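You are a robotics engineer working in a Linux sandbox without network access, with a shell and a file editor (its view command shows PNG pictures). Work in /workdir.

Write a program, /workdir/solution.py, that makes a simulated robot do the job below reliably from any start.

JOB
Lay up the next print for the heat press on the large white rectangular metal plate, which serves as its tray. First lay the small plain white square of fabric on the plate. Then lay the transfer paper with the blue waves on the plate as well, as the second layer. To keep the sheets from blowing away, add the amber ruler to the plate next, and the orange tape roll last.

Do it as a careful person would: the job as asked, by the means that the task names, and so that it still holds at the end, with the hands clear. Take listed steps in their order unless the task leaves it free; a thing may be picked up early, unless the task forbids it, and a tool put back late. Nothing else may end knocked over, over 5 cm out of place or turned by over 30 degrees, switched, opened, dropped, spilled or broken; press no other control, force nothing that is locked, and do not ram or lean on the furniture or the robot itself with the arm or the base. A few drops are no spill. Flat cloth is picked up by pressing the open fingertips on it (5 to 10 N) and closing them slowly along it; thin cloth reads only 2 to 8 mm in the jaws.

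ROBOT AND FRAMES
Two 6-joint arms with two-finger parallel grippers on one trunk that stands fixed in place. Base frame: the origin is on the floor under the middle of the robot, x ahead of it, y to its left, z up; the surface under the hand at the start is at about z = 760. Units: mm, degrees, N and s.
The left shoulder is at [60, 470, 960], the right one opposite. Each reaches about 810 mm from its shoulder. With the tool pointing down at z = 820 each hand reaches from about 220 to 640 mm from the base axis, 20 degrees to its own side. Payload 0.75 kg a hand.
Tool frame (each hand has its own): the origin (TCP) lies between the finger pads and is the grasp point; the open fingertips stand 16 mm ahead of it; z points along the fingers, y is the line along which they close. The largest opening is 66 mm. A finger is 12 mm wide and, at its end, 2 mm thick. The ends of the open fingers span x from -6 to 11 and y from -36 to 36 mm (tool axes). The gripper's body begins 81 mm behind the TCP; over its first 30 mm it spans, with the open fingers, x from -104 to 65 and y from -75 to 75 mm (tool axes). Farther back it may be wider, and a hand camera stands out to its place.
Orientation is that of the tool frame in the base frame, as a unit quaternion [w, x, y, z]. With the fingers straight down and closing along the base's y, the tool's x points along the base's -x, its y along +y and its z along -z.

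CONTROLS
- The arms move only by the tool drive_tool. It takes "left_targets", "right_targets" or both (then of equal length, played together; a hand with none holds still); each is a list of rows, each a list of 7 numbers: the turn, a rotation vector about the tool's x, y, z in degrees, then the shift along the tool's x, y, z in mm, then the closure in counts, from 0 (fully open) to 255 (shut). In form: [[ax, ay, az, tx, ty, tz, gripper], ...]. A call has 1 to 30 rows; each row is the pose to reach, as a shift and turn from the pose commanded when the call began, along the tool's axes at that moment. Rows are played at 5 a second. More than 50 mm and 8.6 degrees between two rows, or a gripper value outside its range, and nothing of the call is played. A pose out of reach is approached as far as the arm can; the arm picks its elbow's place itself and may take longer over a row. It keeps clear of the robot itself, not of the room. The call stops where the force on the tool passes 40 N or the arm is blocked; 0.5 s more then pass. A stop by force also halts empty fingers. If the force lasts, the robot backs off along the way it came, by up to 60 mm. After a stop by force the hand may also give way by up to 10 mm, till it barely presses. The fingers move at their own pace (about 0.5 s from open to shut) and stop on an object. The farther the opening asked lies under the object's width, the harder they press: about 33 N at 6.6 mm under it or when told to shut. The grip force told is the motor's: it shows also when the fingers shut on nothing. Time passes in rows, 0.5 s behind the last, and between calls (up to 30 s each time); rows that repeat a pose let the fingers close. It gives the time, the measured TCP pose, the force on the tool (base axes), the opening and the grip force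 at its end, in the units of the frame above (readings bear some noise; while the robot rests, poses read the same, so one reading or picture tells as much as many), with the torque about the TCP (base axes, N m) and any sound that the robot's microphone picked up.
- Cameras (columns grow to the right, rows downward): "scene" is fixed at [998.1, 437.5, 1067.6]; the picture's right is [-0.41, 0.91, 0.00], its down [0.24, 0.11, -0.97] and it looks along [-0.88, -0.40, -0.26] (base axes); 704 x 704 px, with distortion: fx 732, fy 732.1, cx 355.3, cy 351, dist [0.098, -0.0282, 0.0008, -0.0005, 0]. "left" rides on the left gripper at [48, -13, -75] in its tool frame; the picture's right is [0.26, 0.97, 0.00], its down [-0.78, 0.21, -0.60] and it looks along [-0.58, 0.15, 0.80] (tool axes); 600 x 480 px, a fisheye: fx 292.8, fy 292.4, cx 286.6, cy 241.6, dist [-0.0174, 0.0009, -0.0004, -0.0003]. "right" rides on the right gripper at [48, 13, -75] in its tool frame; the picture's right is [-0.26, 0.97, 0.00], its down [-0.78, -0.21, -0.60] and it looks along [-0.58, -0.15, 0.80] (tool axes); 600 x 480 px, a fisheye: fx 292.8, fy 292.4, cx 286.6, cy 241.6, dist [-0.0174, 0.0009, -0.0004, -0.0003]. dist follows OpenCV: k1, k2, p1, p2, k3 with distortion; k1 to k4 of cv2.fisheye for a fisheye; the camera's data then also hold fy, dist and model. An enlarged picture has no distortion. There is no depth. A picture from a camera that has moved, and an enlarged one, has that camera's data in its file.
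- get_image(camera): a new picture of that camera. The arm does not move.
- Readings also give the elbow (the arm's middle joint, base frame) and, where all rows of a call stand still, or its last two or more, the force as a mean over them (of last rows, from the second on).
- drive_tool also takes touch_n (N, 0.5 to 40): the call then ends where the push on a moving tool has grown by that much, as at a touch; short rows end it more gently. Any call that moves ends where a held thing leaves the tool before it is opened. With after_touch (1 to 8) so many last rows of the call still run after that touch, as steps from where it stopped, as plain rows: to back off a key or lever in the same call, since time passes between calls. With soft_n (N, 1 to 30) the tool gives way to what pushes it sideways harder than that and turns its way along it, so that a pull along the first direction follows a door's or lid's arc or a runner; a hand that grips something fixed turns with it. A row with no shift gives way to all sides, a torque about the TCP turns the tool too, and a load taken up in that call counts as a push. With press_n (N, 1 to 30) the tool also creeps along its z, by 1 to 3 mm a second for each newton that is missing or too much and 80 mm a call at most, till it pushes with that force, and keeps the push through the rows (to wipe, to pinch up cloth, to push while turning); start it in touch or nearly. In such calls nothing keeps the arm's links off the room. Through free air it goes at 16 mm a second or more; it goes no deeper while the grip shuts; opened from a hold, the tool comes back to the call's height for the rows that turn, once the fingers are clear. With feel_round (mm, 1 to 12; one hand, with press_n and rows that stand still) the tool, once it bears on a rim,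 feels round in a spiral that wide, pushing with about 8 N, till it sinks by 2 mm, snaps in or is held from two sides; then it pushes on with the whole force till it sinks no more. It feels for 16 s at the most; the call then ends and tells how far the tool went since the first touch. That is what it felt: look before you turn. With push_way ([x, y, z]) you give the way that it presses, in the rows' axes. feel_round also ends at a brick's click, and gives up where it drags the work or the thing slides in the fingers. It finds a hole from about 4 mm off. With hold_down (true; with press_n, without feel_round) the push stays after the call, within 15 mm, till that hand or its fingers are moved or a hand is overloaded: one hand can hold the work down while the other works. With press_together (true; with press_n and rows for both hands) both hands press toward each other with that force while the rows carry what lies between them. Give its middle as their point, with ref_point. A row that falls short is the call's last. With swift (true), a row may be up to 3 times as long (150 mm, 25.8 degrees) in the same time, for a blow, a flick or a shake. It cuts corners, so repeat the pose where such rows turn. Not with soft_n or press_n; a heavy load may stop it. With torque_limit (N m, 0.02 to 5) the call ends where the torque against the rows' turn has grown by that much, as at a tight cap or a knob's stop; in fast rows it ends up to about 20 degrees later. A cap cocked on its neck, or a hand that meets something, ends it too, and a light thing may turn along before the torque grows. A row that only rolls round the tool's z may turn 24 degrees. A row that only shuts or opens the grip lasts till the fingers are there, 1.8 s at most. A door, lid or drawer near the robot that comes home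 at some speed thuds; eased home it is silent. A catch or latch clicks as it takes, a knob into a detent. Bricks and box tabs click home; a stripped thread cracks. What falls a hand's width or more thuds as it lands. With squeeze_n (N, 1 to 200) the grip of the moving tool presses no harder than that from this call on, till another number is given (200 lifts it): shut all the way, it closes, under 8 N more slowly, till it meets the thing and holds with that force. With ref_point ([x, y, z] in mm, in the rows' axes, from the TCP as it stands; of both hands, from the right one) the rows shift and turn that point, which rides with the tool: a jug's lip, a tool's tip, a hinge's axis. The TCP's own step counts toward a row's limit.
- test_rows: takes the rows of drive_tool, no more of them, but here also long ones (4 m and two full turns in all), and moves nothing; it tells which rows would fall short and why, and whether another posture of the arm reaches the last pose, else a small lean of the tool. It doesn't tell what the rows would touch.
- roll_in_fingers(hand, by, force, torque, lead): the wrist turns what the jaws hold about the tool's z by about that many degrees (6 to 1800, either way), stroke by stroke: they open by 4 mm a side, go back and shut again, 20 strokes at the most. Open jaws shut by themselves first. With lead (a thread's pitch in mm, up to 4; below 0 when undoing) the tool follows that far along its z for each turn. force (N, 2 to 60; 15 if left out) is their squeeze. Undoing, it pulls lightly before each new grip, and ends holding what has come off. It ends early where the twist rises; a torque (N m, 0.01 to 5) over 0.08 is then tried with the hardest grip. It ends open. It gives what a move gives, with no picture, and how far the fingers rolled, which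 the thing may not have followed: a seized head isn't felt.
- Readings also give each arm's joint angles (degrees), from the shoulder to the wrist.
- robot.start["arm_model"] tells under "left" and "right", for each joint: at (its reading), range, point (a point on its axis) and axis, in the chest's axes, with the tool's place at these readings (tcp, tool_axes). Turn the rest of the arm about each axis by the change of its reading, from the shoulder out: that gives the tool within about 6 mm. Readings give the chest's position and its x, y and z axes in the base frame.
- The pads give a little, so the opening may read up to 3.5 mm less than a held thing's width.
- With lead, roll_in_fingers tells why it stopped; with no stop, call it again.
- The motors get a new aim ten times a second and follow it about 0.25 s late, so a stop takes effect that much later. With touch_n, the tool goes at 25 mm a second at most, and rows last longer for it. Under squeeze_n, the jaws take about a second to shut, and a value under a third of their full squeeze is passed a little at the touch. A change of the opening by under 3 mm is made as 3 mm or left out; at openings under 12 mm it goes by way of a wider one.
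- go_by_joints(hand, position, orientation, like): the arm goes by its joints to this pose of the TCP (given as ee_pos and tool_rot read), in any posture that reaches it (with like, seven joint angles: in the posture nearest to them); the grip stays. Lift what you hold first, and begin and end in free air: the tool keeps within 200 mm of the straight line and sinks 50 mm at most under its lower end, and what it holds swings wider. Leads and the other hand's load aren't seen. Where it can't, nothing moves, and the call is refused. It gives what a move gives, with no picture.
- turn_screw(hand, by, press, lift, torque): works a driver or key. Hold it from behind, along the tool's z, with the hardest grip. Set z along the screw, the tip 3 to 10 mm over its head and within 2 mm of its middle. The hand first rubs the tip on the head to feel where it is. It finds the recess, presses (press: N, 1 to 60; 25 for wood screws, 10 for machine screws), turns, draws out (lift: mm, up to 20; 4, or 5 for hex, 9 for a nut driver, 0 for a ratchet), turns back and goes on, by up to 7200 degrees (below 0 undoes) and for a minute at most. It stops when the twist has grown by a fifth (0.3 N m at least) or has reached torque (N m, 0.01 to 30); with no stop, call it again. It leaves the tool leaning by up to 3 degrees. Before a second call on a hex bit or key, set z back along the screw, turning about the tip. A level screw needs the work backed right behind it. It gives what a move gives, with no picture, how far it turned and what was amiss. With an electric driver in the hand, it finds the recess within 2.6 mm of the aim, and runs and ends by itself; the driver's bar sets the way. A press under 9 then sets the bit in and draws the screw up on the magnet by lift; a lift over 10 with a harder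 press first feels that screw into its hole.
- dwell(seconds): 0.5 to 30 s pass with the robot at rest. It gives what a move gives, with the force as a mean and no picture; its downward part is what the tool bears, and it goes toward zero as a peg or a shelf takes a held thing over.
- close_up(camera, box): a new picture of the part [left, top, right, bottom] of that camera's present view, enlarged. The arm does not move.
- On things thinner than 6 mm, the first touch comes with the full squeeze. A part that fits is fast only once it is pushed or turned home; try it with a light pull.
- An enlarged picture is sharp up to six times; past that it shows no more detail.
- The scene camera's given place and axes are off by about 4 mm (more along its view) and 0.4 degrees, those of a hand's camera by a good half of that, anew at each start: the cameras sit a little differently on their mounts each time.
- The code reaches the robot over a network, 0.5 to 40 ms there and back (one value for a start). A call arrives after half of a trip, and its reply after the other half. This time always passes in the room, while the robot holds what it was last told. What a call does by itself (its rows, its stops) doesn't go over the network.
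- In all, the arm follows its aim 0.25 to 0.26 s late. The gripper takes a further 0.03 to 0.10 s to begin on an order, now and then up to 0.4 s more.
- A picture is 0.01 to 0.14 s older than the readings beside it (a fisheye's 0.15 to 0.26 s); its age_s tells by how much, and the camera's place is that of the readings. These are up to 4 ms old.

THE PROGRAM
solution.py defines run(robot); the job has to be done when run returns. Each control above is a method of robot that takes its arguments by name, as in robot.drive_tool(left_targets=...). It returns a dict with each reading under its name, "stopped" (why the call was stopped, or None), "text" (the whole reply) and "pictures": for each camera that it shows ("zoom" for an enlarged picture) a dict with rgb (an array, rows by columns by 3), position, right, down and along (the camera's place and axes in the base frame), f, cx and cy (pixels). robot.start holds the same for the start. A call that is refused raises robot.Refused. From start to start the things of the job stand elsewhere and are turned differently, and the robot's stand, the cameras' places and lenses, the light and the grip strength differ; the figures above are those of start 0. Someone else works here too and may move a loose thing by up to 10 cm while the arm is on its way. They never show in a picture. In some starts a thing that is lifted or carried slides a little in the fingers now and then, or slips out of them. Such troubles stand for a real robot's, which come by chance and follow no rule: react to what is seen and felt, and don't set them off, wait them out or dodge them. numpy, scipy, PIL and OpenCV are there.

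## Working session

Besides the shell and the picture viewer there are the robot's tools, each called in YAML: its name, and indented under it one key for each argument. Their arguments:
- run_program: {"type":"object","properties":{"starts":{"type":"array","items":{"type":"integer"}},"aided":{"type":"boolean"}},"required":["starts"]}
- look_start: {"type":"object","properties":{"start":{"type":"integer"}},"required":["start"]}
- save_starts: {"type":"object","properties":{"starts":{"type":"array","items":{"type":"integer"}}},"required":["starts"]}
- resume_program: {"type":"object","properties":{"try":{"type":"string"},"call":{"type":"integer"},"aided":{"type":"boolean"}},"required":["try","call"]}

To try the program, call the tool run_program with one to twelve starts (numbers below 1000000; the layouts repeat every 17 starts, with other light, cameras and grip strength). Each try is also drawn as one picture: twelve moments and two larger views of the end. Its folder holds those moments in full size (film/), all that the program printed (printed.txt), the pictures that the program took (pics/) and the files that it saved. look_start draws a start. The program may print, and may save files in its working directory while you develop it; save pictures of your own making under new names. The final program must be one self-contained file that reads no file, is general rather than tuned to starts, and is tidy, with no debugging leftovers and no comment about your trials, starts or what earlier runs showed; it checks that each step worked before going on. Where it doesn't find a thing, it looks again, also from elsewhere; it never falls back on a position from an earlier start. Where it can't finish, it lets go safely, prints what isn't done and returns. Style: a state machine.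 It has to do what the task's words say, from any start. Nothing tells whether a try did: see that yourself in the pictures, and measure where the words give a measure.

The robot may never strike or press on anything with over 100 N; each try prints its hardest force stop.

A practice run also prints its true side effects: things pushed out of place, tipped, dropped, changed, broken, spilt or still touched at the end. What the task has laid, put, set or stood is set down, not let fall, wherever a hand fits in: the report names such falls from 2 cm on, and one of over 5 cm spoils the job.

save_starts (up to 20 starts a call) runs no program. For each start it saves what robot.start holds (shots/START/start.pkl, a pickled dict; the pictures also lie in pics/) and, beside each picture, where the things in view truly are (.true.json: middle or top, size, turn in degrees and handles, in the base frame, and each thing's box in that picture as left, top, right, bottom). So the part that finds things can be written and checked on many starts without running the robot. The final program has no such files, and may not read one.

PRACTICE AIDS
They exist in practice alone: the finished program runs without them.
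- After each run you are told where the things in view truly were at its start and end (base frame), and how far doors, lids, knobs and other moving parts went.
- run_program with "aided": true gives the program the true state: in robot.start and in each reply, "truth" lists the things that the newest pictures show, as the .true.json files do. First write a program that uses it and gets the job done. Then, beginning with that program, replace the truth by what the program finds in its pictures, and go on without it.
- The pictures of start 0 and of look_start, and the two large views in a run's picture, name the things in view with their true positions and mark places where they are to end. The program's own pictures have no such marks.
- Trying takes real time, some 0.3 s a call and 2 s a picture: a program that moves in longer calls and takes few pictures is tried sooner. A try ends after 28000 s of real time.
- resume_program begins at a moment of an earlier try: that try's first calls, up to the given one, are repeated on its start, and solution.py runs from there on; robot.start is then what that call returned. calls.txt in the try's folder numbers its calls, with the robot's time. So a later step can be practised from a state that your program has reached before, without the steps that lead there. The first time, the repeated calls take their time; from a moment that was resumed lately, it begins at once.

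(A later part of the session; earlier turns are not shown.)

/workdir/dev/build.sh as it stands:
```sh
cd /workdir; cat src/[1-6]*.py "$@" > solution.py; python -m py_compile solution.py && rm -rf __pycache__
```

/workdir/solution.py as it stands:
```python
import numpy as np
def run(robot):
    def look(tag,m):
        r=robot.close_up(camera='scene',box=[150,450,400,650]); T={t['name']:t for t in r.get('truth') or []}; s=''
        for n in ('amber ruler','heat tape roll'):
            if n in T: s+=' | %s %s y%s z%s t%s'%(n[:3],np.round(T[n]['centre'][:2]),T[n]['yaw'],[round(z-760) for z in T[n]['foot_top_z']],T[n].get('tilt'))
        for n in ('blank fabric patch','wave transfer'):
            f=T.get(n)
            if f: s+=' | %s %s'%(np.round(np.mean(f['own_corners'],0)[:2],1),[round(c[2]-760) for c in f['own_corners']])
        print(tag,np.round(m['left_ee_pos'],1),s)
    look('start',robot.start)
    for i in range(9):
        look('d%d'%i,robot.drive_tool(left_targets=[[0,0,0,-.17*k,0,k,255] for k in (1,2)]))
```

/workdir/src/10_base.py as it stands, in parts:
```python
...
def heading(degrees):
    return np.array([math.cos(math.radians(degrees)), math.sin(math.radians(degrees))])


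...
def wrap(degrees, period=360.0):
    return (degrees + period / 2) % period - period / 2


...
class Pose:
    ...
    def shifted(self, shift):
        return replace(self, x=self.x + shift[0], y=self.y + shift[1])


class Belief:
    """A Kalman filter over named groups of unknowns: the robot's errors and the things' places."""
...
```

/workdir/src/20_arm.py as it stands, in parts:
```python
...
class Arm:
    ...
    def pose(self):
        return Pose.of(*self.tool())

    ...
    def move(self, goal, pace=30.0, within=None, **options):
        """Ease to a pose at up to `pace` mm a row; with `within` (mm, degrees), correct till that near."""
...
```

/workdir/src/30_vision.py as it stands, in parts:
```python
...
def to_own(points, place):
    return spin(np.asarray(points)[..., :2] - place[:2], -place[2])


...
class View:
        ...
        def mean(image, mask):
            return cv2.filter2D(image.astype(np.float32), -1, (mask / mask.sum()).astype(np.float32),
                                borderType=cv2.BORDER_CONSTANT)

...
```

resume_program:
  try: "014_start12"
  call: 134
  aided: true

```text
start 12: the program ran to its end; ended at 277 s after 19 calls; force stops 1, the hardest at 40 N; side effects: heat tape is still touched; picture: runs/015_start12/film.png
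truly, at the start (base frame, mm): blank fabric patch middle [490.0, -90.0, 761.0], its own corners [[447.0, -48.0, 761.0], [453.0, -138.0, 761.0], [533.0, -132.0, 761.0], [527.0, -42.0, 761.0]], 100% lying open; blank photo plate middle [467.0, 55.0, 761.0], turned -77.0 degrees; wave transfer middle [370.0, -90.0, 760.0], its own corners [[325.0, -36.0, 760.0], [316.0, -135.0, 760.0], [415.0, -144.0, 760.0], [424.0, -45.0, 760.0]], 100% lying open; amber ruler middle [618.0, 220.0, 761.0], turned -90.0 degrees; heat tape roll middle [476.0, 234.0, 766.0], turned -7.0 degrees; lint roller middle [721.0, 110.0, 786.0], turned -86.0 degrees; sticky roll middle [724.0, 56.0, 786.0], turned to 0.0 degrees (shut 0.0, open 360.0); flower transfer middle [620.0, 470.0, 760.0], its own corners [[565.0, 514.0, 760.0], [576.0, 415.0, 760.0], [675.0, 426.0, 760.0], [664.0, 525.0, 760.0]], 100% lying open
truly, at the end (base frame, mm): blank fabric patch middle [464.0, 50.0, 762.0], its own corners [[489.0, 104.0, 762.0], [408.0, 68.0, 763.0], [440.0, -5.0, 762.0], [495.0, 44.0, 762.0]], 100% lying open; blank photo plate middle [467.0, 55.0, 761.0], turned -77.0 degrees; wave transfer middle [463.0, 45.0, 764.0], its own corners [[492.0, 109.0, 763.0], [399.0, 71.0, 765.0], [436.0, -14.0, 766.0], [523.0, 14.0, 761.0]], 98% lying open; amber ruler middle [435.0, 128.0, 763.0], turned -31.0 degrees; heat tape roll middle [469.0, 37.0, 770.0], turned -78.0 degrees; sticky roll middle [724.0, 56.0, 786.0], turned to 0.0 degrees (shut 0.0, open 360.0); lint roller middle [721.0, 110.0, 786.0], turned -86.0 degrees
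truly, parts that move: sticky roll turns from 0 (shut) to 360 (open) degrees: 0 at the start, 0 to 0 on the way, 0 at the end
start [432.2  54.3 792.6]  | amb [454. 101.] y15.0 z[1, 7] t5 | hea [470.  41.] y-78.0 z[10, 28] t3 | [460.2  60.2] [2, 2, 2, 2] | [465.5  51.8] [2, 2, 3, 4]
d0 [432.4  54.7 790.7]  | amb [441. 127.] y-28.0 z[1, 7] t1 | hea [470.  41.] y-78.0 z[8, 26] t3 | [460.2  59.8] [2, 2, 2, 2] | [465.5  52.2] [3, 2, 1, 2]
d1 [432.3  54.2 789.5]  | amb [440. 129.] y-28.0 z[0, 7] t1 | hea [470.  41.] y-78.0 z[7, 24] t3 | [460.   59.8] [2, 2, 2, 2] | [465.5  51.8] [3, 2, 1, 1]
d2 [431.3  54.2 786.6]  | amb [439. 129.] y-29.0 z[0, 7] t2 | hea [469.  41.] y-78.0 z[4, 22] t3 | [459.5  59.8] [2, 2, 2, 2] | [464.2  50.8] [3, 2, 4, 1]
d3 [431.2  53.8 784.2]  | amb [437. 130.] y-29.0 z[0, 7] t2 | hea [469.  41.] y-78.0 z[2, 19] t3 | [458.5  59. ] [2, 2, 2, 2] | [463.   50.5] [3, 3, 3, 1]
d4 [431.3  53.1 783.7]  | amb [437. 130.] y-29.0 z[0, 7] t2 | hea [469.  40.] y-78.0 z[1, 19] t3 | [458.  58.] [2, 2, 2, 2] | [462.8  49.5] [3, 3, 3, 1]
d5 [431.3  52.7 783.4]  | amb [436. 130.] y-30.0 z[0, 7] t2 | hea [468.  40.] y-78.0 z[1, 19] t2 | [457.5  57. ] [2, 2, 2, 2] | [462.5  48.5] [3, 3, 3, 1]
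d6 [431.8  51.4 783.2]  | amb [436. 129.] y-30.0 z[0, 7] t1 | hea [469.  38.] y-78.0 z[2, 18] t3 | [457.8  54.8] [2, 2, 2, 2] | [462.8  46.5] [3, 3, 4, 1]
d7 [431.9  50.9 783.1]  | amb [436. 129.] y-31.0 z[0, 6] t1 | hea [469.  37.] y-78.0 z[2, 18] t2 | [457.5  54. ] [2, 2, 2, 2] | [462.5  46. ] [3, 3, 5, 1]
d8 [432.1  50.2 783.1]  | amb [435. 128.] y-31.0 z[0, 6] t1 | hea [469.  37.] y-78.0 z[2, 18] t2 | [458.   52.8] [2, 3, 2, 2] | [462.5  45. ] [3, 5, 6, 1]
```

```bash
cd /workdir && cat > dev/xr.py <<'E'


import pickle
def resumed(robot,runname,side,opening):
    st=pickle.load(open(f'/workdir/runs/{runname}/log.pkl','rb'))[0]
    class P:
        start={**st,**robot.start}
        def __getattr__(s,n): return getattr(robot,n)
    a=Arm(P(),side,Belief()); a.opening=opening
    def look(tag,box=(150,450,400,650)):
        r=robot.close_up(camera='scene',box=list(box)); T={t['name']:t for t in r.get('truth') or []}; s=''
        pl=T['blank photo plate']; pl=np.r_[pl['centre'][:2],pl['yaw']+90]
        for n in ('amber ruler','heat tape roll'):
            if n in T: s+=' | %s %s y%d z%s t%s'%(n[:3],np.round(to_own(T[n]['centre'],pl)).astype(int),wrap(T[n]['yaw']-pl[2],180),[round(z-760) for z in T[n]['foot_top_z']],T[n].get('tilt'))
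        for n in ('blank fabric patch','wave transfer'):
            f=T.get(n)
            if f: s+=' | %s %s %d'%(np.round(to_own(np.mean(f['own_corners'],0),pl)).astype(int),[round(c[2]-760) for c in f['own_corners']],f['top_z']-760)
        print(tag,'h%.0f'%a.pose.height,s.replace(', ',' '),flush=True); return T
    return a,look
E
cat > dev/e9.py <<'E'
def run(robot):
    a,look=resumed(robot,'014_start12','left',0.0); a.slack[1]=1
    look('start'); p=a.pose; away=heading(13-90)
    a.reading=robot.dwell(seconds=3); look('dwell')
    for d in (20,12,7,3,0):
        a.move(p.at(p.height+15).shifted(d*away),pace=8,within=(1.5,1)); look('over %d'%d)
        for dh in (3,-2,-6,-10):
            a.move(p.at(p.height+dh).shifted(d*away),pace=5); T=look('  ')
            if abs(T['amber ruler']['yaw']-15)>8: return
E
sh dev/build.sh dev/xr.py dev/e9.py
```

```text
(no output)
```

resume_program:
  try: "014_start12"
  call: 134
  aided: true

```text
start 12: the program ran to its end; ended at 289 s after 20 calls; force stops 0; side effects: heat tape is still touched; heat tape does not stay where it was left; picture: runs/016_start12/film.png
truly, at the start (base frame, mm): blank fabric patch middle [490.0, -90.0, 761.0], its own corners [[447.0, -48.0, 761.0], [453.0, -138.0, 761.0], [533.0, -132.0, 761.0], [527.0, -42.0, 761.0]], 100% lying open; blank photo plate middle [467.0, 55.0, 761.0], turned -77.0 degrees; wave transfer middle [370.0, -90.0, 760.0], its own corners [[325.0, -36.0, 760.0], [316.0, -135.0, 760.0], [415.0, -144.0, 760.0], [424.0, -45.0, 760.0]], 100% lying open; amber ruler middle [618.0, 220.0, 761.0], turned -90.0 degrees; heat tape roll middle [476.0, 234.0, 766.0], turned -7.0 degrees; lint roller middle [721.0, 110.0, 786.0],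 turned -86.0 degrees; sticky roll middle [724.0, 56.0, 786.0], turned to 0.0 degrees (shut 0.0, open 360.0); flower transfer middle [620.0, 470.0, 760.0], its own corners [[565.0, 514.0, 760.0], [576.0, 415.0, 760.0], [675.0, 426.0, 760.0], [664.0, 525.0, 760.0]], 100% lying open
truly, at the end (base frame, mm): blank fabric patch middle [464.0, 55.0, 762.0], its own corners [[496.0, 106.0, 762.0], [411.0, 79.0, 765.0], [434.0, 3.0, 762.0], [495.0, 46.0, 762.0]], 100% lying open; blank photo plate middle [467.0, 55.0, 761.0], turned -77.0 degrees; wave transfer middle [463.0, 53.0, 767.0], its own corners [[499.0, 113.0, 762.0], [403.0, 88.0, 768.0], [432.0, -7.0, 770.0], [520.0, 17.0, 768.0]], 100% lying open; amber ruler middle [445.0, 125.0, 763.0], turned -14.0 degrees; heat tape roll middle [473.0, 30.0, 781.0], turned -80.0 degrees; sticky roll middle [724.0, 56.0, 786.0], turned to 0.0 degrees (shut 0.0, open 360.0); lint roller middle [721.0, 110.0, 786.0], turned -86.0 degrees
truly, parts that move: sticky roll turns from 0 (shut) to 360 (open) degrees: 0 at the start, 0 to 0 on the way, 0 at the end
start h16  | amb [-2 48] y2 z[1 7] t5 | hea [  0 -14] y89 z[10 28] t3 | [-5  7] [2 2 2 2] 8 | [-2 -3] [2 2 3 4] 14
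dwell h15  | amb [-2 48] y2 z[1 6] t5 | hea [ -1 -13] y89 z[9 26] t2 | [-6  6] [2 2 2 2] 8 | [-3 -4] [2 2 4 3] 14
over 20 h30  | amb [-4 46] y1 z[1 6] t4 | hea [ -2 -34] y89 z[24 41] t2 | [-7  4] [2 2 2 2] 7 | [-5 -6] [2 2 12 9] 17
   h18  | amb [-4 46] y1 z[1 6] t4 | hea [ -2 -34] y89 z[13 30] t3 | [-7  4] [2 2 2 2] 7 | [-5 -6] [2 2 9 10] 16
   h12  | amb [-4 46] y1 z[1 8] t7 | hea [ -2 -34] y89 z[6 24] t2 | [-8  4] [2 2 2 2] 7 | [-5 -6] [2 1 1 1] 14
   h8  | amb [-4 47] y1 z[1 7] t5 | hea [ -1 -35] y87 z[4 18] t1 | [-7  4] [2 2 2 2] 4 | [-4 -6] [2 2 2 1] 14
   h8  | amb [-4 47] y1 z[1 7] t6 | hea [  0 -37] y87 z[3 19] t2 | [-7  3] [2 2 2 2] 4 | [-4 -7] [2 1 3 1] 14
over 12 h31  | amb [-6 73] y-27 z[0 6] t3 | hea [ -1 -25] y87 z[27 41] t1 | [-7  5] [2 5 2 2] 7 | [-4 -1] [2 8 10 8] 18
   h19  | amb [-6 73] y-27 z[0 6] t3 | hea [  0 -26] y87 z[14 29] t1 | [-7  5] [2 5 2 2] 7 | [-4 -1] [2 8 10 8] 18
```

View /workdir/start0/pics/000_scene.png

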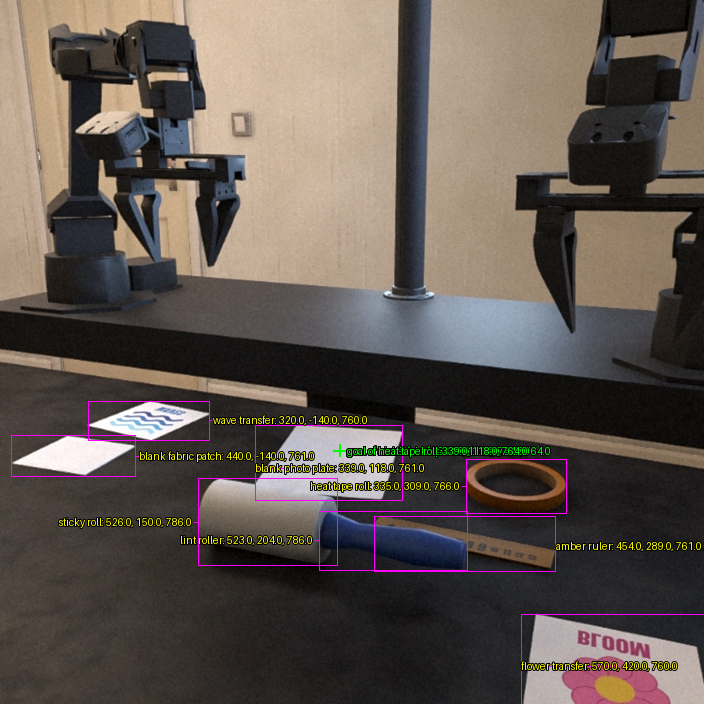

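```bash
cd /workdir && ls && wc -l src/*.py dev/*.py && cat src/10_base.py src/20_arm.py
```

```text
dev
pics
runs
shots
solution.py
src
start0
   151 src/10_base.py
   224 src/20_arm.py
   294 src/30_vision.py
   112 src/40_table.py
   219 src/50_plan.py
   221 src/60_job.py
    14 dev/an1.py
    37 dev/an2.py
    21 dev/an3.py
    11 dev/an4.py
    20 dev/an5.py
    29 dev/an6.py
    24 dev/an7.py
    24 dev/an8.py
    10 dev/cams.py
    19 dev/e1.py
    16 dev/e2.py
    22 dev/e3.py
    19 dev/e4.py
    33 dev/e5.py
    27 dev/e6.py
    27 dev/e7.py
    28 dev/e8.py
     9 dev/e9.py
    64 dev/fit0.py
    33 dev/geo.py
    12 dev/mont.py
    13 dev/plot.py
    21 dev/stat.py
    13 dev/summ.py
    14 dev/tops.py
    28 dev/tp.py
    32 dev/tv.py
    11 dev/vp.py
    84 dev/wrap.py
    73 dev/xlib.py
    19 dev/xr.py
    10 dev/zm.py
  2038 total
import math
from collections import Counter
from dataclasses import dataclass, replace
from enum import Enum, auto

import cv2
import numpy as np
from scipy.ndimage import map_coordinates

TABLE_Z = 760.0
TIP = 16.0                      # fingertips ahead of the TCP
FULL_OPEN = 66.0
UP = np.array([0.0, 0.0, 1.0])


# ---------------------------------------------------------------- geometry

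def turn(rotvec_deg):
    return cv2.Rodrigues(np.radians(np.asarray(rotvec_deg, float)))[0]


def rotvec(matrix):
    return np.degrees(cv2.Rodrigues(np.ascontiguousarray(matrix))[0].ravel())


def from_quaternion(quaternion):
    w, x, y, z = np.asarray(quaternion, float) / np.linalg.norm(quaternion)
    return np.array([[1 - 2 * (y * y + z * z), 2 * (x * y - w * z), 2 * (x * z + w * y)],
                     [2 * (x * y + w * z), 1 - 2 * (x * x + z * z), 2 * (y * z - w * x)],
                     [2 * (x * z - w * y), 2 * (y * z + w * x), 1 - 2 * (x * x + y * y)]])


def nearest_rotation(matrix):
    u, _, v = np.linalg.svd(matrix)
    return u @ v


def heading(degrees):
    return np.array([math.cos(math.radians(degrees)), math.sin(math.radians(degrees))])


def bearing(vector):
    return math.degrees(math.atan2(vector[1], vector[0]))


def wrap(degrees, period=360.0):
    return (degrees + period / 2) % period - period / 2


def spin(points, degrees):
    c, s = heading(degrees)
    return np.asarray(points, float) @ np.array([[c, s], [-s, c]])


@dataclass(frozen=True)
class Pose:
    """Where the fingertips are, and how the hand stands over them.

    With all angles zero the fingers point down and close along the base's y.
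    `yaw` turns the hand about the vertical, `lean` tips the fingers forward
    about their closing line, and `roll` raises the finger on the tool's +y side.
    """
    x: float
    y: float
    height: float               # of the fingertips' lowest corner over the table
    yaw: float
    lean: float = 0.0
    roll: float = 0.0

    @property
    def xy(self):
        return np.array([self.x, self.y])

    @property
    def axes(self):
        return (turn([0, 0, self.yaw]) @ turn([self.roll, 0, 0]) @ turn([0, -self.lean, 0])
                @ np.diag([-1.0, 1.0, -1.0]))

    @property
    def tcp(self):
        corner = 6.0 * abs(math.sin(math.radians(self.lean)))
        return np.array([self.x, self.y, TABLE_Z + self.height + corner]) - TIP * self.axes[:, 2]

    @staticmethod
    def of(tcp, axes):
        yaw = bearing(axes[:, 1]) - 90.0
        roll = math.degrees(math.asin(axes[2, 1]))
        local = turn([-roll, 0, 0]) @ turn([0, 0, -yaw]) @ axes
        lean = math.degrees(math.atan2(-local[2, 0], -local[0, 0]))
        tip = tcp + TIP * axes[:, 2]
        corner = 6.0 * abs(math.sin(math.radians(lean)))
        return Pose(tip[0], tip[1], tip[2] - TABLE_Z - corner, yaw, lean, roll)

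    def at(self, height):
        return replace(self, height=height)

    def backed(self, height):
        """The pose from which the fingers, going along their own line, come to this spot of the table."""
        return self.at(height).shifted(-height * math.tan(math.radians(self.lean)) * heading(self.yaw))

    def shifted(self, shift):
        return replace(self, x=self.x + shift[0], y=self.y + shift[1])


class Belief:
    """A Kalman filter over named groups of unknowns: the robot's errors and the things' places."""

    def __init__(self):
        self.mean, self.covariance = np.zeros(0), np.zeros((0, 0))
        self.slices = {}

    def __getitem__(self, key):
        return self.mean[self.slices[key]]

    def reset(self, key, sigmas, mean=0.0):
        if key not in self.slices:
            self.slices[key] = slice(len(self.mean), len(self.mean) + len(sigmas))
            self.mean = np.pad(self.mean, (0, len(sigmas)))
            self.covariance = np.pad(self.covariance, (0, len(sigmas)))
        self.fade(key, sigmas, 0.0)
        self.mean[self.slices[key]] = mean

    def fade(self, key, sigmas, kept):
        """Keep only a share of what is known of a group; the rest is new noise."""
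        part = self.slices[key]
        self.mean[part] *= kept
        self.covariance[part, :] *= kept
        self.covariance[:, part] *= kept
        self.loosen(key, np.asarray(sigmas) * math.sqrt(1.0 - kept ** 2))

    def loosen(self, key, sigmas):
        part = self.slices[key]
        self.covariance[part, part] += np.diag(np.square(sigmas))

    def link(self, blocks):
        """The matrix that maps all unknowns to a few quantities, from its blocks for each group."""
        matrix = np.zeros((len(next(iter(blocks.values()))), len(self.mean)))
        for key, block in blocks.items():
            matrix[:, self.slices[key]] = block
        return matrix

    def spread(self, link):
        return link @ self.covariance @ link.T

    def update(self, link, change, covariance):
        """Take over a new estimate of the linked quantities."""
        before = self.spread(link)
        gain = np.linalg.solve(before, link @ self.covariance).T
        self.mean = self.mean + gain @ change
        self.covariance = self.covariance - gain @ (before - covariance) @ gain.T
        self.covariance = (self.covariance + self.covariance.T) / 2


# ---------------------------------------------------------------- arms

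class Arm:
    """One arm: its kinematics, its learnt errors and closed-loop moves."""

    JOINTS = [0, 1, 3, 4, 5, 6]
    REACH = 590.0                                   # shoulder to wrist
    OFFSET_SIGMAS = [0.8, 0.6, 1.2, 2.2, 2.4, 2.4]  # true joint angles less their readings
    TRIM_SIGMAS = [1.0, 1.0, 0.7, 0.12, 0.12, 0.15]  # shift and turn that the offsets leave over

    def __init__(self, robot, side, belief):
        self.robot, self.side, self.belief = robot, side, belief
        self.sign = 1.0 if side == "left" else -1.0
        self.reading = robot.start
        model = robot.start["arm_model"][side]
        chest = np.array(robot.start["chest position"], float)
        axis = np.array(model["axis"], float)[self.JOINTS]
        self.axis = axis / np.linalg.norm(axis, axis=1)[:, None]
        self.point = np.array(model["point"], float)[self.JOINTS] + chest
        self.rest = np.array(model["at"], float)[self.JOINTS]
        self.rest_tcp = np.array(model["tcp"], float) + chest
        self.rest_axes = nearest_rotation(np.array(model["tool_axes"], float).T)
        self.shoulder = self.point[1]
        self.hand_length = np.linalg.norm(self.rest_tcp - self.point[4])
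        self.slack = np.zeros(6)                    # where each joint stands in its play, -1 to 1
        self.opening = FULL_OPEN                    # the opening asked of the fingers
        self.load = self.grip = None                # what they hold, and how
        belief.reset((side, "offsets"), self.OFFSET_SIGMAS)
        belief.reset((side, "trim"), self.TRIM_SIGMAS)

    # -- kinematics

    def forward(self, angles):
        """The TCP, the tool's axes, and their shift and turn per degree of each joint."""
        rotation, shift = np.eye(3), np.zeros(3)
        axes, points = [], []
        for axis, point, angle in zip(self.axis, self.point, angles - self.rest):
            axes.append(rotation @ axis)
            points.append(rotation @ point + shift)
            step = turn(axis * angle)
            shift = shift + rotation @ (point - step @ point)
            rotation = rotation @ step
        tcp = rotation @ self.rest_tcp + shift
        axes = np.array(axes)
        jacobian = np.vstack([np.radians(np.cross(axes, tcp - np.array(points))).T, axes.T])
        return tcp, rotation @ self.rest_axes, jacobian

    def inverse(self, tcp, axes, angles):
        for _ in range(10):
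            now, now_axes, jacobian = self.forward(angles)
            miss = np.r_[tcp - now, rotvec(axes @ now_axes.T)]
            if np.abs(miss).max() < 0.01:
                break
            step = np.linalg.solve(jacobian.T @ jacobian + 1e-3 * np.eye(6), jacobian.T @ miss)
            angles = angles + step / max(1.0, np.abs(step).max() / 10.0)
        return angles

    def play(self, tcp):
        """How many degrees each joint stays behind its aim."""
        span = np.linalg.norm((tcp - self.shoulder)[:2])
        return np.array([0.15, 0.1 + 0.0019 * span, 0.4, 0.15, 0.2, 0.18])

    def wrist(self, pose):
        return pose.tcp - self.hand_length * pose.axes[:, 2]

    def stretch(self, pose):
        return np.linalg.norm(self.wrist(pose) - self.shoulder)

    def twist(self, pose):
        return wrap(pose.yaw - bearing(self.wrist(pose) - self.shoulder))

    def reaches(self, pose):
        span = np.linalg.norm((self.wrist(pose) - self.shoulder)[:2])
        return span > 200.0 and self.stretch(pose) <= self.REACH and abs(self.twist(pose)) < 140.0

    def between(self, start, end, share):
        """The pose part of the way along a move; the wrist runs straight, so it stays in reach."""
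        def mix(a, b):
            return a + share * (b - a)
        wrist = mix(self.wrist(start), self.wrist(end))
        yaw = bearing(wrist - self.shoulder) + mix(self.twist(start), self.twist(end))
        pose = Pose(0.0, 0.0, mix(start.height, end.height), yaw,
                    mix(start.lean, end.lean), mix(start.roll, end.roll))
        return pose.shifted(wrist - self.wrist(pose))

    # -- readings

    def read(self, name):
        return self.reading[f"{self.side}_{name}"]

    @property
    def angles(self):
        return np.array(self.read("joint angles"), float)[self.JOINTS]

    @property
    def true_angles(self):
        return self.angles + self.belief[self.side, "offsets"]

    @property
    def width(self):
        return self.read("width")

    def as_read(self):
        return np.array(self.read("ee_pos"), float), from_quaternion(self.read("tool_rot"))

    def tool(self):
        """The best estimate of the true TCP and tool axes."""
        tcp, axes = self.as_read()
        read_tcp, read_axes, _ = self.forward(self.angles)
        true_tcp, true_axes, _ = self.forward(self.true_angles)
        trim = self.belief[self.side, "trim"]
        return tcp + true_tcp - read_tcp + trim[:3], turn(trim[3:]) @ true_axes @ read_axes.T @ axes

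    @property
    def pose(self):
        return Pose.of(*self.tool())

    # -- moves

    def drive(self, rows, **options):
        before = self.angles
        rows = [[float(value) for value in row] for row in rows]
        self.reading = self.robot.drive_tool(**{f"{self.side}_targets": rows}, **options)
        kept = math.exp(-np.abs(self.angles - before).sum() / 80.0)
        self.belief.fade((self.side, "trim"), self.TRIM_SIGMAS, kept)
        return self.reading["stopped"]

    @staticmethod
    def counts(opening):
        return 255.0 * min(max(1.0 - opening / FULL_OPEN, 0.0), 1.0)

    def follow(self, poses, settle=2, **options):
        """Play a row for each pose, with every joint's play taken up. Returns why it stopped."""
        tcp, axes = self.tool()
        offsets = self.belief[self.side, "offsets"]
        angles, slack, rows = self.angles, self.slack, []
        model_tcp, model_axes, _ = self.forward(angles + offsets)
        origin, origin_axes, _ = self.forward(angles + self.play(tcp) * slack)
        for pose in poses:
            goal = self.inverse(model_tcp + pose.tcp - tcp, pose.axes @ axes.T @ model_axes,
                                angles + offsets) - offsets
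            step = goal - angles
            slack = slack + (np.sign(step) - slack) * np.clip(np.abs(step) / 0.08 - 0.2, 0.0, 1.0)
            angles = goal
            aim, aim_axes, _ = self.forward(angles + self.play(pose.tcp) * slack)
            row = np.r_[rotvec(origin_axes.T @ aim_axes), origin_axes.T @ (aim - origin),
                        self.counts(self.opening)]
            last = rows[-1] if rows else np.r_[np.zeros(6), row[6]]
            parts = math.ceil(max(np.linalg.norm((row - last)[:3]) / 8.0,
                                  np.linalg.norm((row - last)[3:6]) / 48.0, 0.1))
            rows += [last + (row - last) * k / parts for k in range(1, parts + 1)]
        stopped = self.drive((rows + [rows[-1]] * settle)[:30], **options)
        self.slack = np.clip(slack + (angles - self.angles) / self.play(tcp), -1.0, 1.0)
        if stopped or len(rows) > 30:
            self.slack = np.zeros(6)
        return stopped

    def move(self, goal, pace=30.0, within=None, **options):
        """Ease to a pose at up to `pace` mm a row; with `within` (mm, degrees), correct till that near."""
        corrections, retries = 3 if within else 0, 4
        for _ in range(12):
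            start = self.pose
            sweep = max(abs(self.twist(goal) - self.twist(start)), abs(wrap(goal.yaw - start.yaw)))
            rows = max(np.linalg.norm(goal.tcp - start.tcp) / pace,
                       math.hypot(sweep, goal.lean - start.lean) / min(7.0, pace / 3.0))
            part = min(1.0, 14.0 / max(rows, 1.0))
            count = math.ceil(rows * part * math.pi / 2) + 1
            shares = part * (1.0 - np.cos(np.pi * np.arange(1, count + 1) / count)) / 2
            stopped = self.follow([self.between(start, goal, share) for share in shares], **options)
            if stopped:
                # Near full stretch the joints' friction alone can read as the force that stops a call.
                retries -= 1
                if retries < 0 or "force" not in stopped or self.stretch(self.pose) < 550.0:
                    return stopped
            if stopped or part < 1.0:
                continue
            if not corrections or self.near(goal, *within):
                break
            corrections -= 1
        return None

    def near(self, goal, distance, angle):
        pose = self.pose
        return (np.linalg.norm(pose.xy - goal.xy) <= distance
                and abs(pose.height - goal.height) <= 1.5 * distance
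                and abs(pose.roll - goal.roll) <= angle and abs(wrap(pose.yaw - goal.yaw)) <= 4 * angle)

    # -- contact

    def press(self, force, opening=None, rows=8, roll=0.0):
        """Bear on what lies under the fingertips, while the fingers go to a new opening."""
        start = self.opening
        self.opening = start if opening is None else opening
        axes = self.tool()[1]
        tilt = roll * axes.T @ np.r_[heading(self.pose.yaw), 0.0]
        openings = np.r_[np.linspace(start, self.opening, rows + 1)[1:], self.opening, self.opening]
        stopped = self.drive([[*tilt, 0.0, 0.0, 0.0, self.counts(width)] for width in openings],
                             press_n=force, push_way=(-axes[2]).tolist(), ref_point=[0.0, 0.0, TIP])
        self.slack[1:3] = 0.0 if stopped else 1.0 + force / 8.0
        return stopped

    def note_touch(self, height):
        """Learn from the fingertips resting on something of this height."""
        lever = np.r_[UP, np.radians(np.cross(TIP * self.tool()[1][:, 2], UP))][None]
        link = self.belief.link({(self.side, "offsets"): lever @ self.forward(self.true_angles)[2],
                                 (self.side, "trim"): lever})
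        noise = 0.5 ** 2
        after = 1.0 / (1.0 / self.belief.spread(link) + 1.0 / noise)
        self.belief.update(link, after[0] / noise * (height - self.pose.height), after)

    def set_fingers(self, opening):
        self.opening = opening
        return self.drive([[0.0] * 6 + [self.counts(opening)]] * 4)

    def ease(self):
        """Take the push off the fingertips and leave them where they are."""
        tcp = self.tool()[0]
        origin, origin_axes, _ = self.forward(self.angles + self.play(tcp) * self.slack)
        aim, aim_axes, _ = self.forward(self.angles)
        row = np.r_[rotvec(origin_axes.T @ aim_axes), origin_axes.T @ (aim - origin), self.counts(self.opening)]
        self.slack = np.zeros(6)
        return self.drive([row] * 3)
```

```bash
cd /workdir && cat src/30_vision.py
```

```text
# ---------------------------------------------------------------- things

HIDDEN, DARK, WHITE, BLUE, PINK, ORANGE = range(6)
CELL = 2.5                                          # mm in a cell of the top view
GRID = np.stack(np.meshgrid(np.arange(170.0, 770.0, CELL), np.arange(-380.0, 720.0, CELL)), axis=-1)


def cell_of(points):
    return (np.asarray(points)[..., :2] - GRID[0, 0]) / CELL


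def raised(points, height):
    return np.concatenate([points, np.zeros_like(points[..., :1]) + TABLE_Z + height], axis=-1)


def to_base(points, place):
    return spin(points, place[2]) + place[:2]


def to_own(points, place):
    return spin(np.asarray(points)[..., :2] - place[:2], -place[2])


@dataclass(frozen=True)
class Kind:
    """A thing's shape and colours. Its place is (x, y, bearing of its length)."""
    name: str
    length: float
    width: float
    thickness: float
    colour: int
    motif: int = None           # the colour of a print on it
    hole: float = 0.0           # a ring's inner diameter

    @property
    def yaws(self):
        """The turns at which it looks different."""
        return [0.0] if self.hole else np.arange(0.0, 90.0 if self.length == self.width else 180.0, 5.0)

    def depth(self, points):
        """How far points, in the thing's own axes, lie inside its outline."""
        if self.hole:
            radius = np.linalg.norm(points, axis=-1)
            return np.minimum(self.length / 2 - radius, radius - self.hole / 2)
        return np.minimum(self.length / 2 - np.abs(points[..., 0]), self.width / 2 - np.abs(points[..., 1]))

    def body(self, place, margin, low, high):
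        """The corners of a convex body round it."""
        if self.hole:
            corners = np.array([heading(angle) for angle in range(0, 360, 30)]) * (self.length / 2 + margin + 1.0)
        else:
            corners = np.array([[1, 1], [1, -1], [-1, -1], [-1, 1]]) * (np.array([self.length, self.width]) / 2 + margin)
        return np.vstack([raised(to_base(corners, place), height) for height in (low, high)])

    def outline(self):
        """Points along its edges and their outward normals, in its own axes."""
        if self.hole:
            rays = np.array([heading(angle) for angle in range(0, 360, 4)])
            return rays * self.length / 2, rays
        points, normals = [], []
        for angle in range(0, 360, 90):
            out, along = (self.length, self.width) if angle % 180 == 0 else (self.width, self.length)
            steps = np.linspace(5.0 - along / 2, along / 2 - 5.0, max(6, round(along / 4)))
            points.append(spin(np.c_[np.full(len(steps), out / 2), steps], angle))
            normals.append(np.tile(heading(angle), (len(steps), 1)))
        return np.vstack(points), np.vstack(normals)


PLATE = Kind("plate", 178.0, 127.0, 1.0, WHITE)
FABRIC = Kind("fabric square", 90.0, 80.0, 1.3, WHITE)
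PAPER = Kind("wave transfer", 99.5, 99.5, 0.5, WHITE, motif=BLUE)
OTHER_PAPER = Kind("other transfer", 99.5, 99.5, 0.5, WHITE, motif=PINK)
RULER = Kind("ruler", 150.0, 28.0, 3.0, ORANGE)
TAPE = Kind("tape roll", 92.0, 92.0, 12.0, ORANGE, hole=75.0)
LAYERS = (FABRIC, PAPER, RULER, TAPE)
KINDS = (PLATE, FABRIC, PAPER, OTHER_PAPER, RULER, TAPE)
HANG = {FABRIC: 60.0, PAPER: 50.0, RULER: 0.0, TAPE: 0.0}       # how far a held thing hangs below the fingertips


# ---------------------------------------------------------------- pictures

def colour_classes(rgb, white):
    red, green, blue = np.moveaxis(rgb / white, 2, 0)
    classes = np.full(red.shape, DARK, np.uint8)
    bright = np.maximum(red, blue) > 0.6
    classes[bright] = WHITE
    classes[bright & (blue - red > 0.25 * blue)] = BLUE
    classes[bright & (red - green > 0.2 * red) & (blue > green)] = PINK
    classes[(red > 0.35) & (red - blue > 0.42 * red) & (green > blue)] = ORANGE
    return classes


class View:
    """One picture, with what is known of the camera that took it."""

    def __init__(self, name, picture, belief, arm=None):
        self.name, self.picture, self.belief, self.arm = name, picture, belief, arm
        rgb = cv2.GaussianBlur(picture["rgb"].astype(np.float32), (0, 0), 0.8)
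        self.shades = {WHITE: rgb[..., 1], ORANGE: rgb[..., 0] - rgb[..., 2]}
        on_table = self.top(0.0, rgb)[GRID[..., 0] > 240.0]
        pale = on_table[on_table.min(axis=1) > np.maximum(160.0, 0.75 * on_table.max(axis=1))]
        self.classes = colour_classes(rgb, np.median(pale, axis=0) if len(pale) > 100 else 230.0)
        if arm:
            rows, columns = np.indices(self.classes.shape)
            self.classes[np.hypot(columns - picture["cx"], rows - picture["cy"]) > 1.05 * picture["f"]] = HIDDEN
            self.hide_hand(arm)

    # -- the camera

    def camera(self):
        """Its best known position and axes."""
        position = np.array(self.picture["position"], float)
        axes = nearest_rotation(np.array([self.picture[key] for key in ("right", "down", "along")], float).T)
        mount = self.belief[self.name, "mount"]
        if not self.arm:
            return position + mount[:3], turn(mount[3:]) @ axes
        read_tcp, read_axes = self.arm.as_read()
        tcp, tool = self.arm.tool()
        return (tcp + tool @ (read_axes.T @ (position - read_tcp) + mount[:3]),
                tool @ turn(mount[3:]) @ read_axes.T @ axes)

    def camera_link(self):
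        """How the camera's shift and turn follow from the unknowns."""
        if not self.arm:
            return self.belief.link({(self.name, "mount"): np.eye(6)})
        tcp, tool = self.arm.tool()
        lever = np.eye(6)
        lever[:3, 3:] = np.radians(np.cross(np.eye(3), self.camera()[0] - tcp)).T
        return self.belief.link({(self.name, "offsets"): lever @ self.arm.forward(self.arm.true_angles)[2],
                                 (self.name, "trim"): lever,
                                 (self.name, "mount"): np.kron(np.eye(2), tool)})

    def project(self, points, camera=None):
        """The pixels at which points are seen; far outside the picture for those that cannot be."""
        position, axes = camera or self.camera()
        x, y, z = np.moveaxis((points - position) @ axes, -1, 0)
        k = self.picture["dist"]
        off_axis = np.maximum(np.hypot(x, y), 1e-9)
        angle = np.arctan2(off_axis, z)
        if self.picture.get("model") == "fisheye":
            scale = angle * np.polyval([k[3], k[2], k[1], k[0], 1.0], angle ** 2) / off_axis
            u, v = x * scale, y * scale
        else:
            scale = np.tan(np.minimum(angle, 0.9)) / off_axis
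            x, y = x * scale, y * scale
            square = x * x + y * y
            radial = np.polyval([k[4], k[1], k[0], 1.0], square)
            u = x * radial + 2 * k[2] * x * y + k[3] * (square + 2 * x * x)
            v = y * radial + 2 * k[3] * x * y + k[2] * (square + 2 * y * y)
        return np.stack([self.picture["f"] * u + self.picture["cx"],
                         self.picture["fy"] * v + self.picture["cy"]], axis=-1)

    # -- what hides the table

    def hide(self, corners, classes=None):
        """Mark the convex body with these corners as hiding what lies behind it."""
        shares = np.linspace(0.0, 0.5, 4)[:, None, None, None]
        points = (corners[None, :, None] * shares + corners[None, None] * (1.0 - shares)).reshape(-1, 3)
        hull = cv2.convexHull(np.round(self.project(points)).astype(np.int32))
        cv2.fillConvexPoly(self.classes if classes is None else classes, hull, HIDDEN)

    def hide_hand(self, arm):
        tcp, axes = arm.tool()
        sections = [(19.0, 9.0, 5.0), (-35.0, 18.0, 30.0), (-85.0, 22.0, 32.0)]    # z, half width, thickness
        for side in (-1.0, 1.0):
            corners = [(x, side * (arm.width / 2 + y), z) for z, half, thick in sections
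                       for x in (-half, half) for y in (-3.0, thick)]
            self.hide(np.array(corners) @ axes.T + tcp)

    def without(self, bodies):
        """The colour classes with these bodies blanked out."""
        classes = self.classes.copy()
        for corners in bodies:
            self.hide(corners, classes)
        return classes

    def top(self, height=0.0, image=None):
        """The colour classes, or another image, on a level plane as seen from above."""
        points = raised(GRID, height)
        pixels = self.project(points).astype(np.float32)
        rays = self.camera()[0] - points
        pixels[rays[..., 2] < 0.24 * np.linalg.norm(rays, axis=-1)] = -10.0
        return cv2.remap(self.classes if image is None else image, pixels, None, cv2.INTER_NEAREST)

    # -- finding things

    def search(self, kind):
        """The place that looks most like this kind of thing, or None."""
        top = self.top(kind.thickness / 2)
        own = top == kind.colour
        if kind is RULER:
            own = cv2.morphologyEx(own.astype(np.uint8), cv2.MORPH_CLOSE, np.ones((4, 4))) > 0
        motif = top == kind.motif
        if own.sum() < 100 or (kind.motif and motif.sum() < 30):
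            return None
        inside = np.where(own | motif | ((top > DARK) & (kind is PLATE)), 1.0,
                          np.where(top > WHITE, -4.0, -1.5)) * (top != HIDDEN)
        around = np.where(own, -1.5, 1.0) * (top != HIDDEN)
        size = math.ceil((math.hypot(kind.length, kind.width) / 2 + 10.0) / CELL)
        steps = np.arange(-size, size + 1) * CELL
        stencil = np.stack(np.meshgrid(steps, steps), axis=-1)

        def mean(image, mask):
            return cv2.filter2D(image.astype(np.float32), -1, (mask / mask.sum()).astype(np.float32),
                                borderType=cv2.BORDER_CONSTANT)

        best, place = 0.35, None
        for yaw in kind.yaws:
            depth = kind.depth(spin(stencil, -yaw))
            score = (mean(inside, depth > 1.0) + mean(around, (depth < -3.0) & (depth > -10.0))) / 2
            if kind.motif:
                score = score * (mean(motif, depth > 1.0) > 0.03)
            cell = np.unravel_index(np.argmax(score * (GRID[..., 0] > 225.0)), score.shape)
            if score[cell] > best:
                best, place = score[cell], np.r_[GRID[cell], yaw]
        return place

    def bare(self, kind, place):
        """The share of a thing's footprint in which only the table is seen."""
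        inside = kind.depth(to_own(GRID, place)) > min(8.0, kind.width / 4) * (not kind.hole)
        return (self.top(kind.thickness / 2)[inside] == DARK).mean()

    def edges(self, kind, pixels, across, reach):
        """For each outline pixel: how far outward the thing's edge is seen, and whether one is."""
        steps = np.arange(-reach - 2.5, reach + 2.51, 0.5)
        path = np.moveaxis(pixels[:, None, ::-1] + steps[:, None] * across[:, None, ::-1], -1, 0)
        classes = map_coordinates(self.classes, path, order=0, cval=HIDDEN)
        hidden = (classes == HIDDEN) | ((classes == ORANGE) & (kind.colour == WHITE))
        shade = map_coordinates(self.shades[kind.colour], path, order=1)
        drop = np.where(hidden[:, :-4] | hidden[:, 4:], 0.0, np.maximum(shade[:, :-4] - shade[:, 4:], 0.0))
        steps = steps[2:-2]
        peak = 3 + np.argmax((drop * np.exp(-0.5 * (steps / reach) ** 2))[:, 3:-3], axis=1)
        near = peak[:, None] + np.arange(-3, 4)
        weight = np.take_along_axis(drop, near, axis=1) ** 2
        middle = len(steps) // 2 + 2
        visible = ~hidden[:, middle - 6:middle + 7].any(axis=1)
        offset = (weight * steps[near]).sum(axis=1) / (weight.sum(axis=1) + 1e-9)
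        return offset, visible & (weight[:, 3] > 18.0 ** 2), visible

    def fit(self, kind, place, covariance, base):
        """Match a thing's outline to the picture's edges.

        The unknowns are the camera's shift and turn, the change of the thing's place, and how
        much blur swells it; `covariance` says how free the first nine are.
        """
        position, axes = self.camera()
        points, normals = kind.outline()
        facing_away = (spin(normals, place[2]) * (spin(points, place[2]) + place[:2] - position[:2])).sum(1) > 0
        heights = (base + kind.thickness * np.where(facing_away, 1.0, 0.0))[:, None]

        def pixels_of(change, outline=points):
            world = raised(spin(outline, place[2] + change[8]) + place[:2] + change[6:8], heights)
            return self.project(world, (position + change[:3], turn(change[3:6]) @ axes))

        prior = np.linalg.inv(np.pad(covariance, (0, 1)) + np.diag([0.0] * 9 + [0.25 ** 2]))
        expected = np.r_[np.zeros(9), 0.3]
        change = expected.copy()
        for reach in (24.0, 16.0, 10.0, 6.0, 3.0, 3.0):
            pixels = pixels_of(change)
            along = pixels_of(change, points + spin(normals, 90.0)) - pixels
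            outward = pixels_of(change, points + normals) - pixels
            across = spin(along, 90.0) / (np.linalg.norm(along, axis=1, keepdims=True) + 1e-9)
            per_mm = (across * outward).sum(axis=1)
            across *= np.sign(per_mm)[:, None]
            slopes = np.c_[np.array([((pixels_of(change + step) - pixels) * across).sum(axis=1) * 20.0
                                     for step in 0.05 * np.eye(10)[:9]]).T, np.ones(len(points))]
            doubt = math.sqrt(np.median(np.einsum("ij,jk,ik->i", slopes[:, :9], covariance, slopes[:, :9])))
            reach = min(reach, math.ceil(3.0 + 3.0 * doubt))
            offset, found, visible = self.edges(kind, pixels, across, reach)
            if found.sum() < 12:
                return Match(change[:9], covariance, 0.0, visible.mean())
            sigma = 0.35 + 0.2 * np.abs(per_mm)
            miss, step = offset - change[9], np.zeros(10)
            for scale in (reach / 2.0, reach / 4.0, reach / 6.0):
                weight = found / sigma ** 2 / (1.0 + ((miss - slopes @ step) / scale) ** 2)
                information = prior + slopes.T @ (weight[:, None] * slopes)
                step = np.linalg.solve(information, slopes.T @ (weight * miss) + prior @ (expected - change))
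            change = change + step
        agrees = found & (np.abs(miss - slopes @ step) < 0.7 + 0.5 * np.abs(per_mm))
        return Match(change[:9], np.linalg.inv(information)[:9, :9], agrees.mean(), visible.mean())


@dataclass(frozen=True)
class Match:
    change: np.ndarray
    covariance: np.ndarray
    support: float              # share of the outline that lies on an edge
    visible: float              # share of the outline that the picture could show

    @property
    def quality(self):
        return self.support / max(self.visible, 0.05)
```

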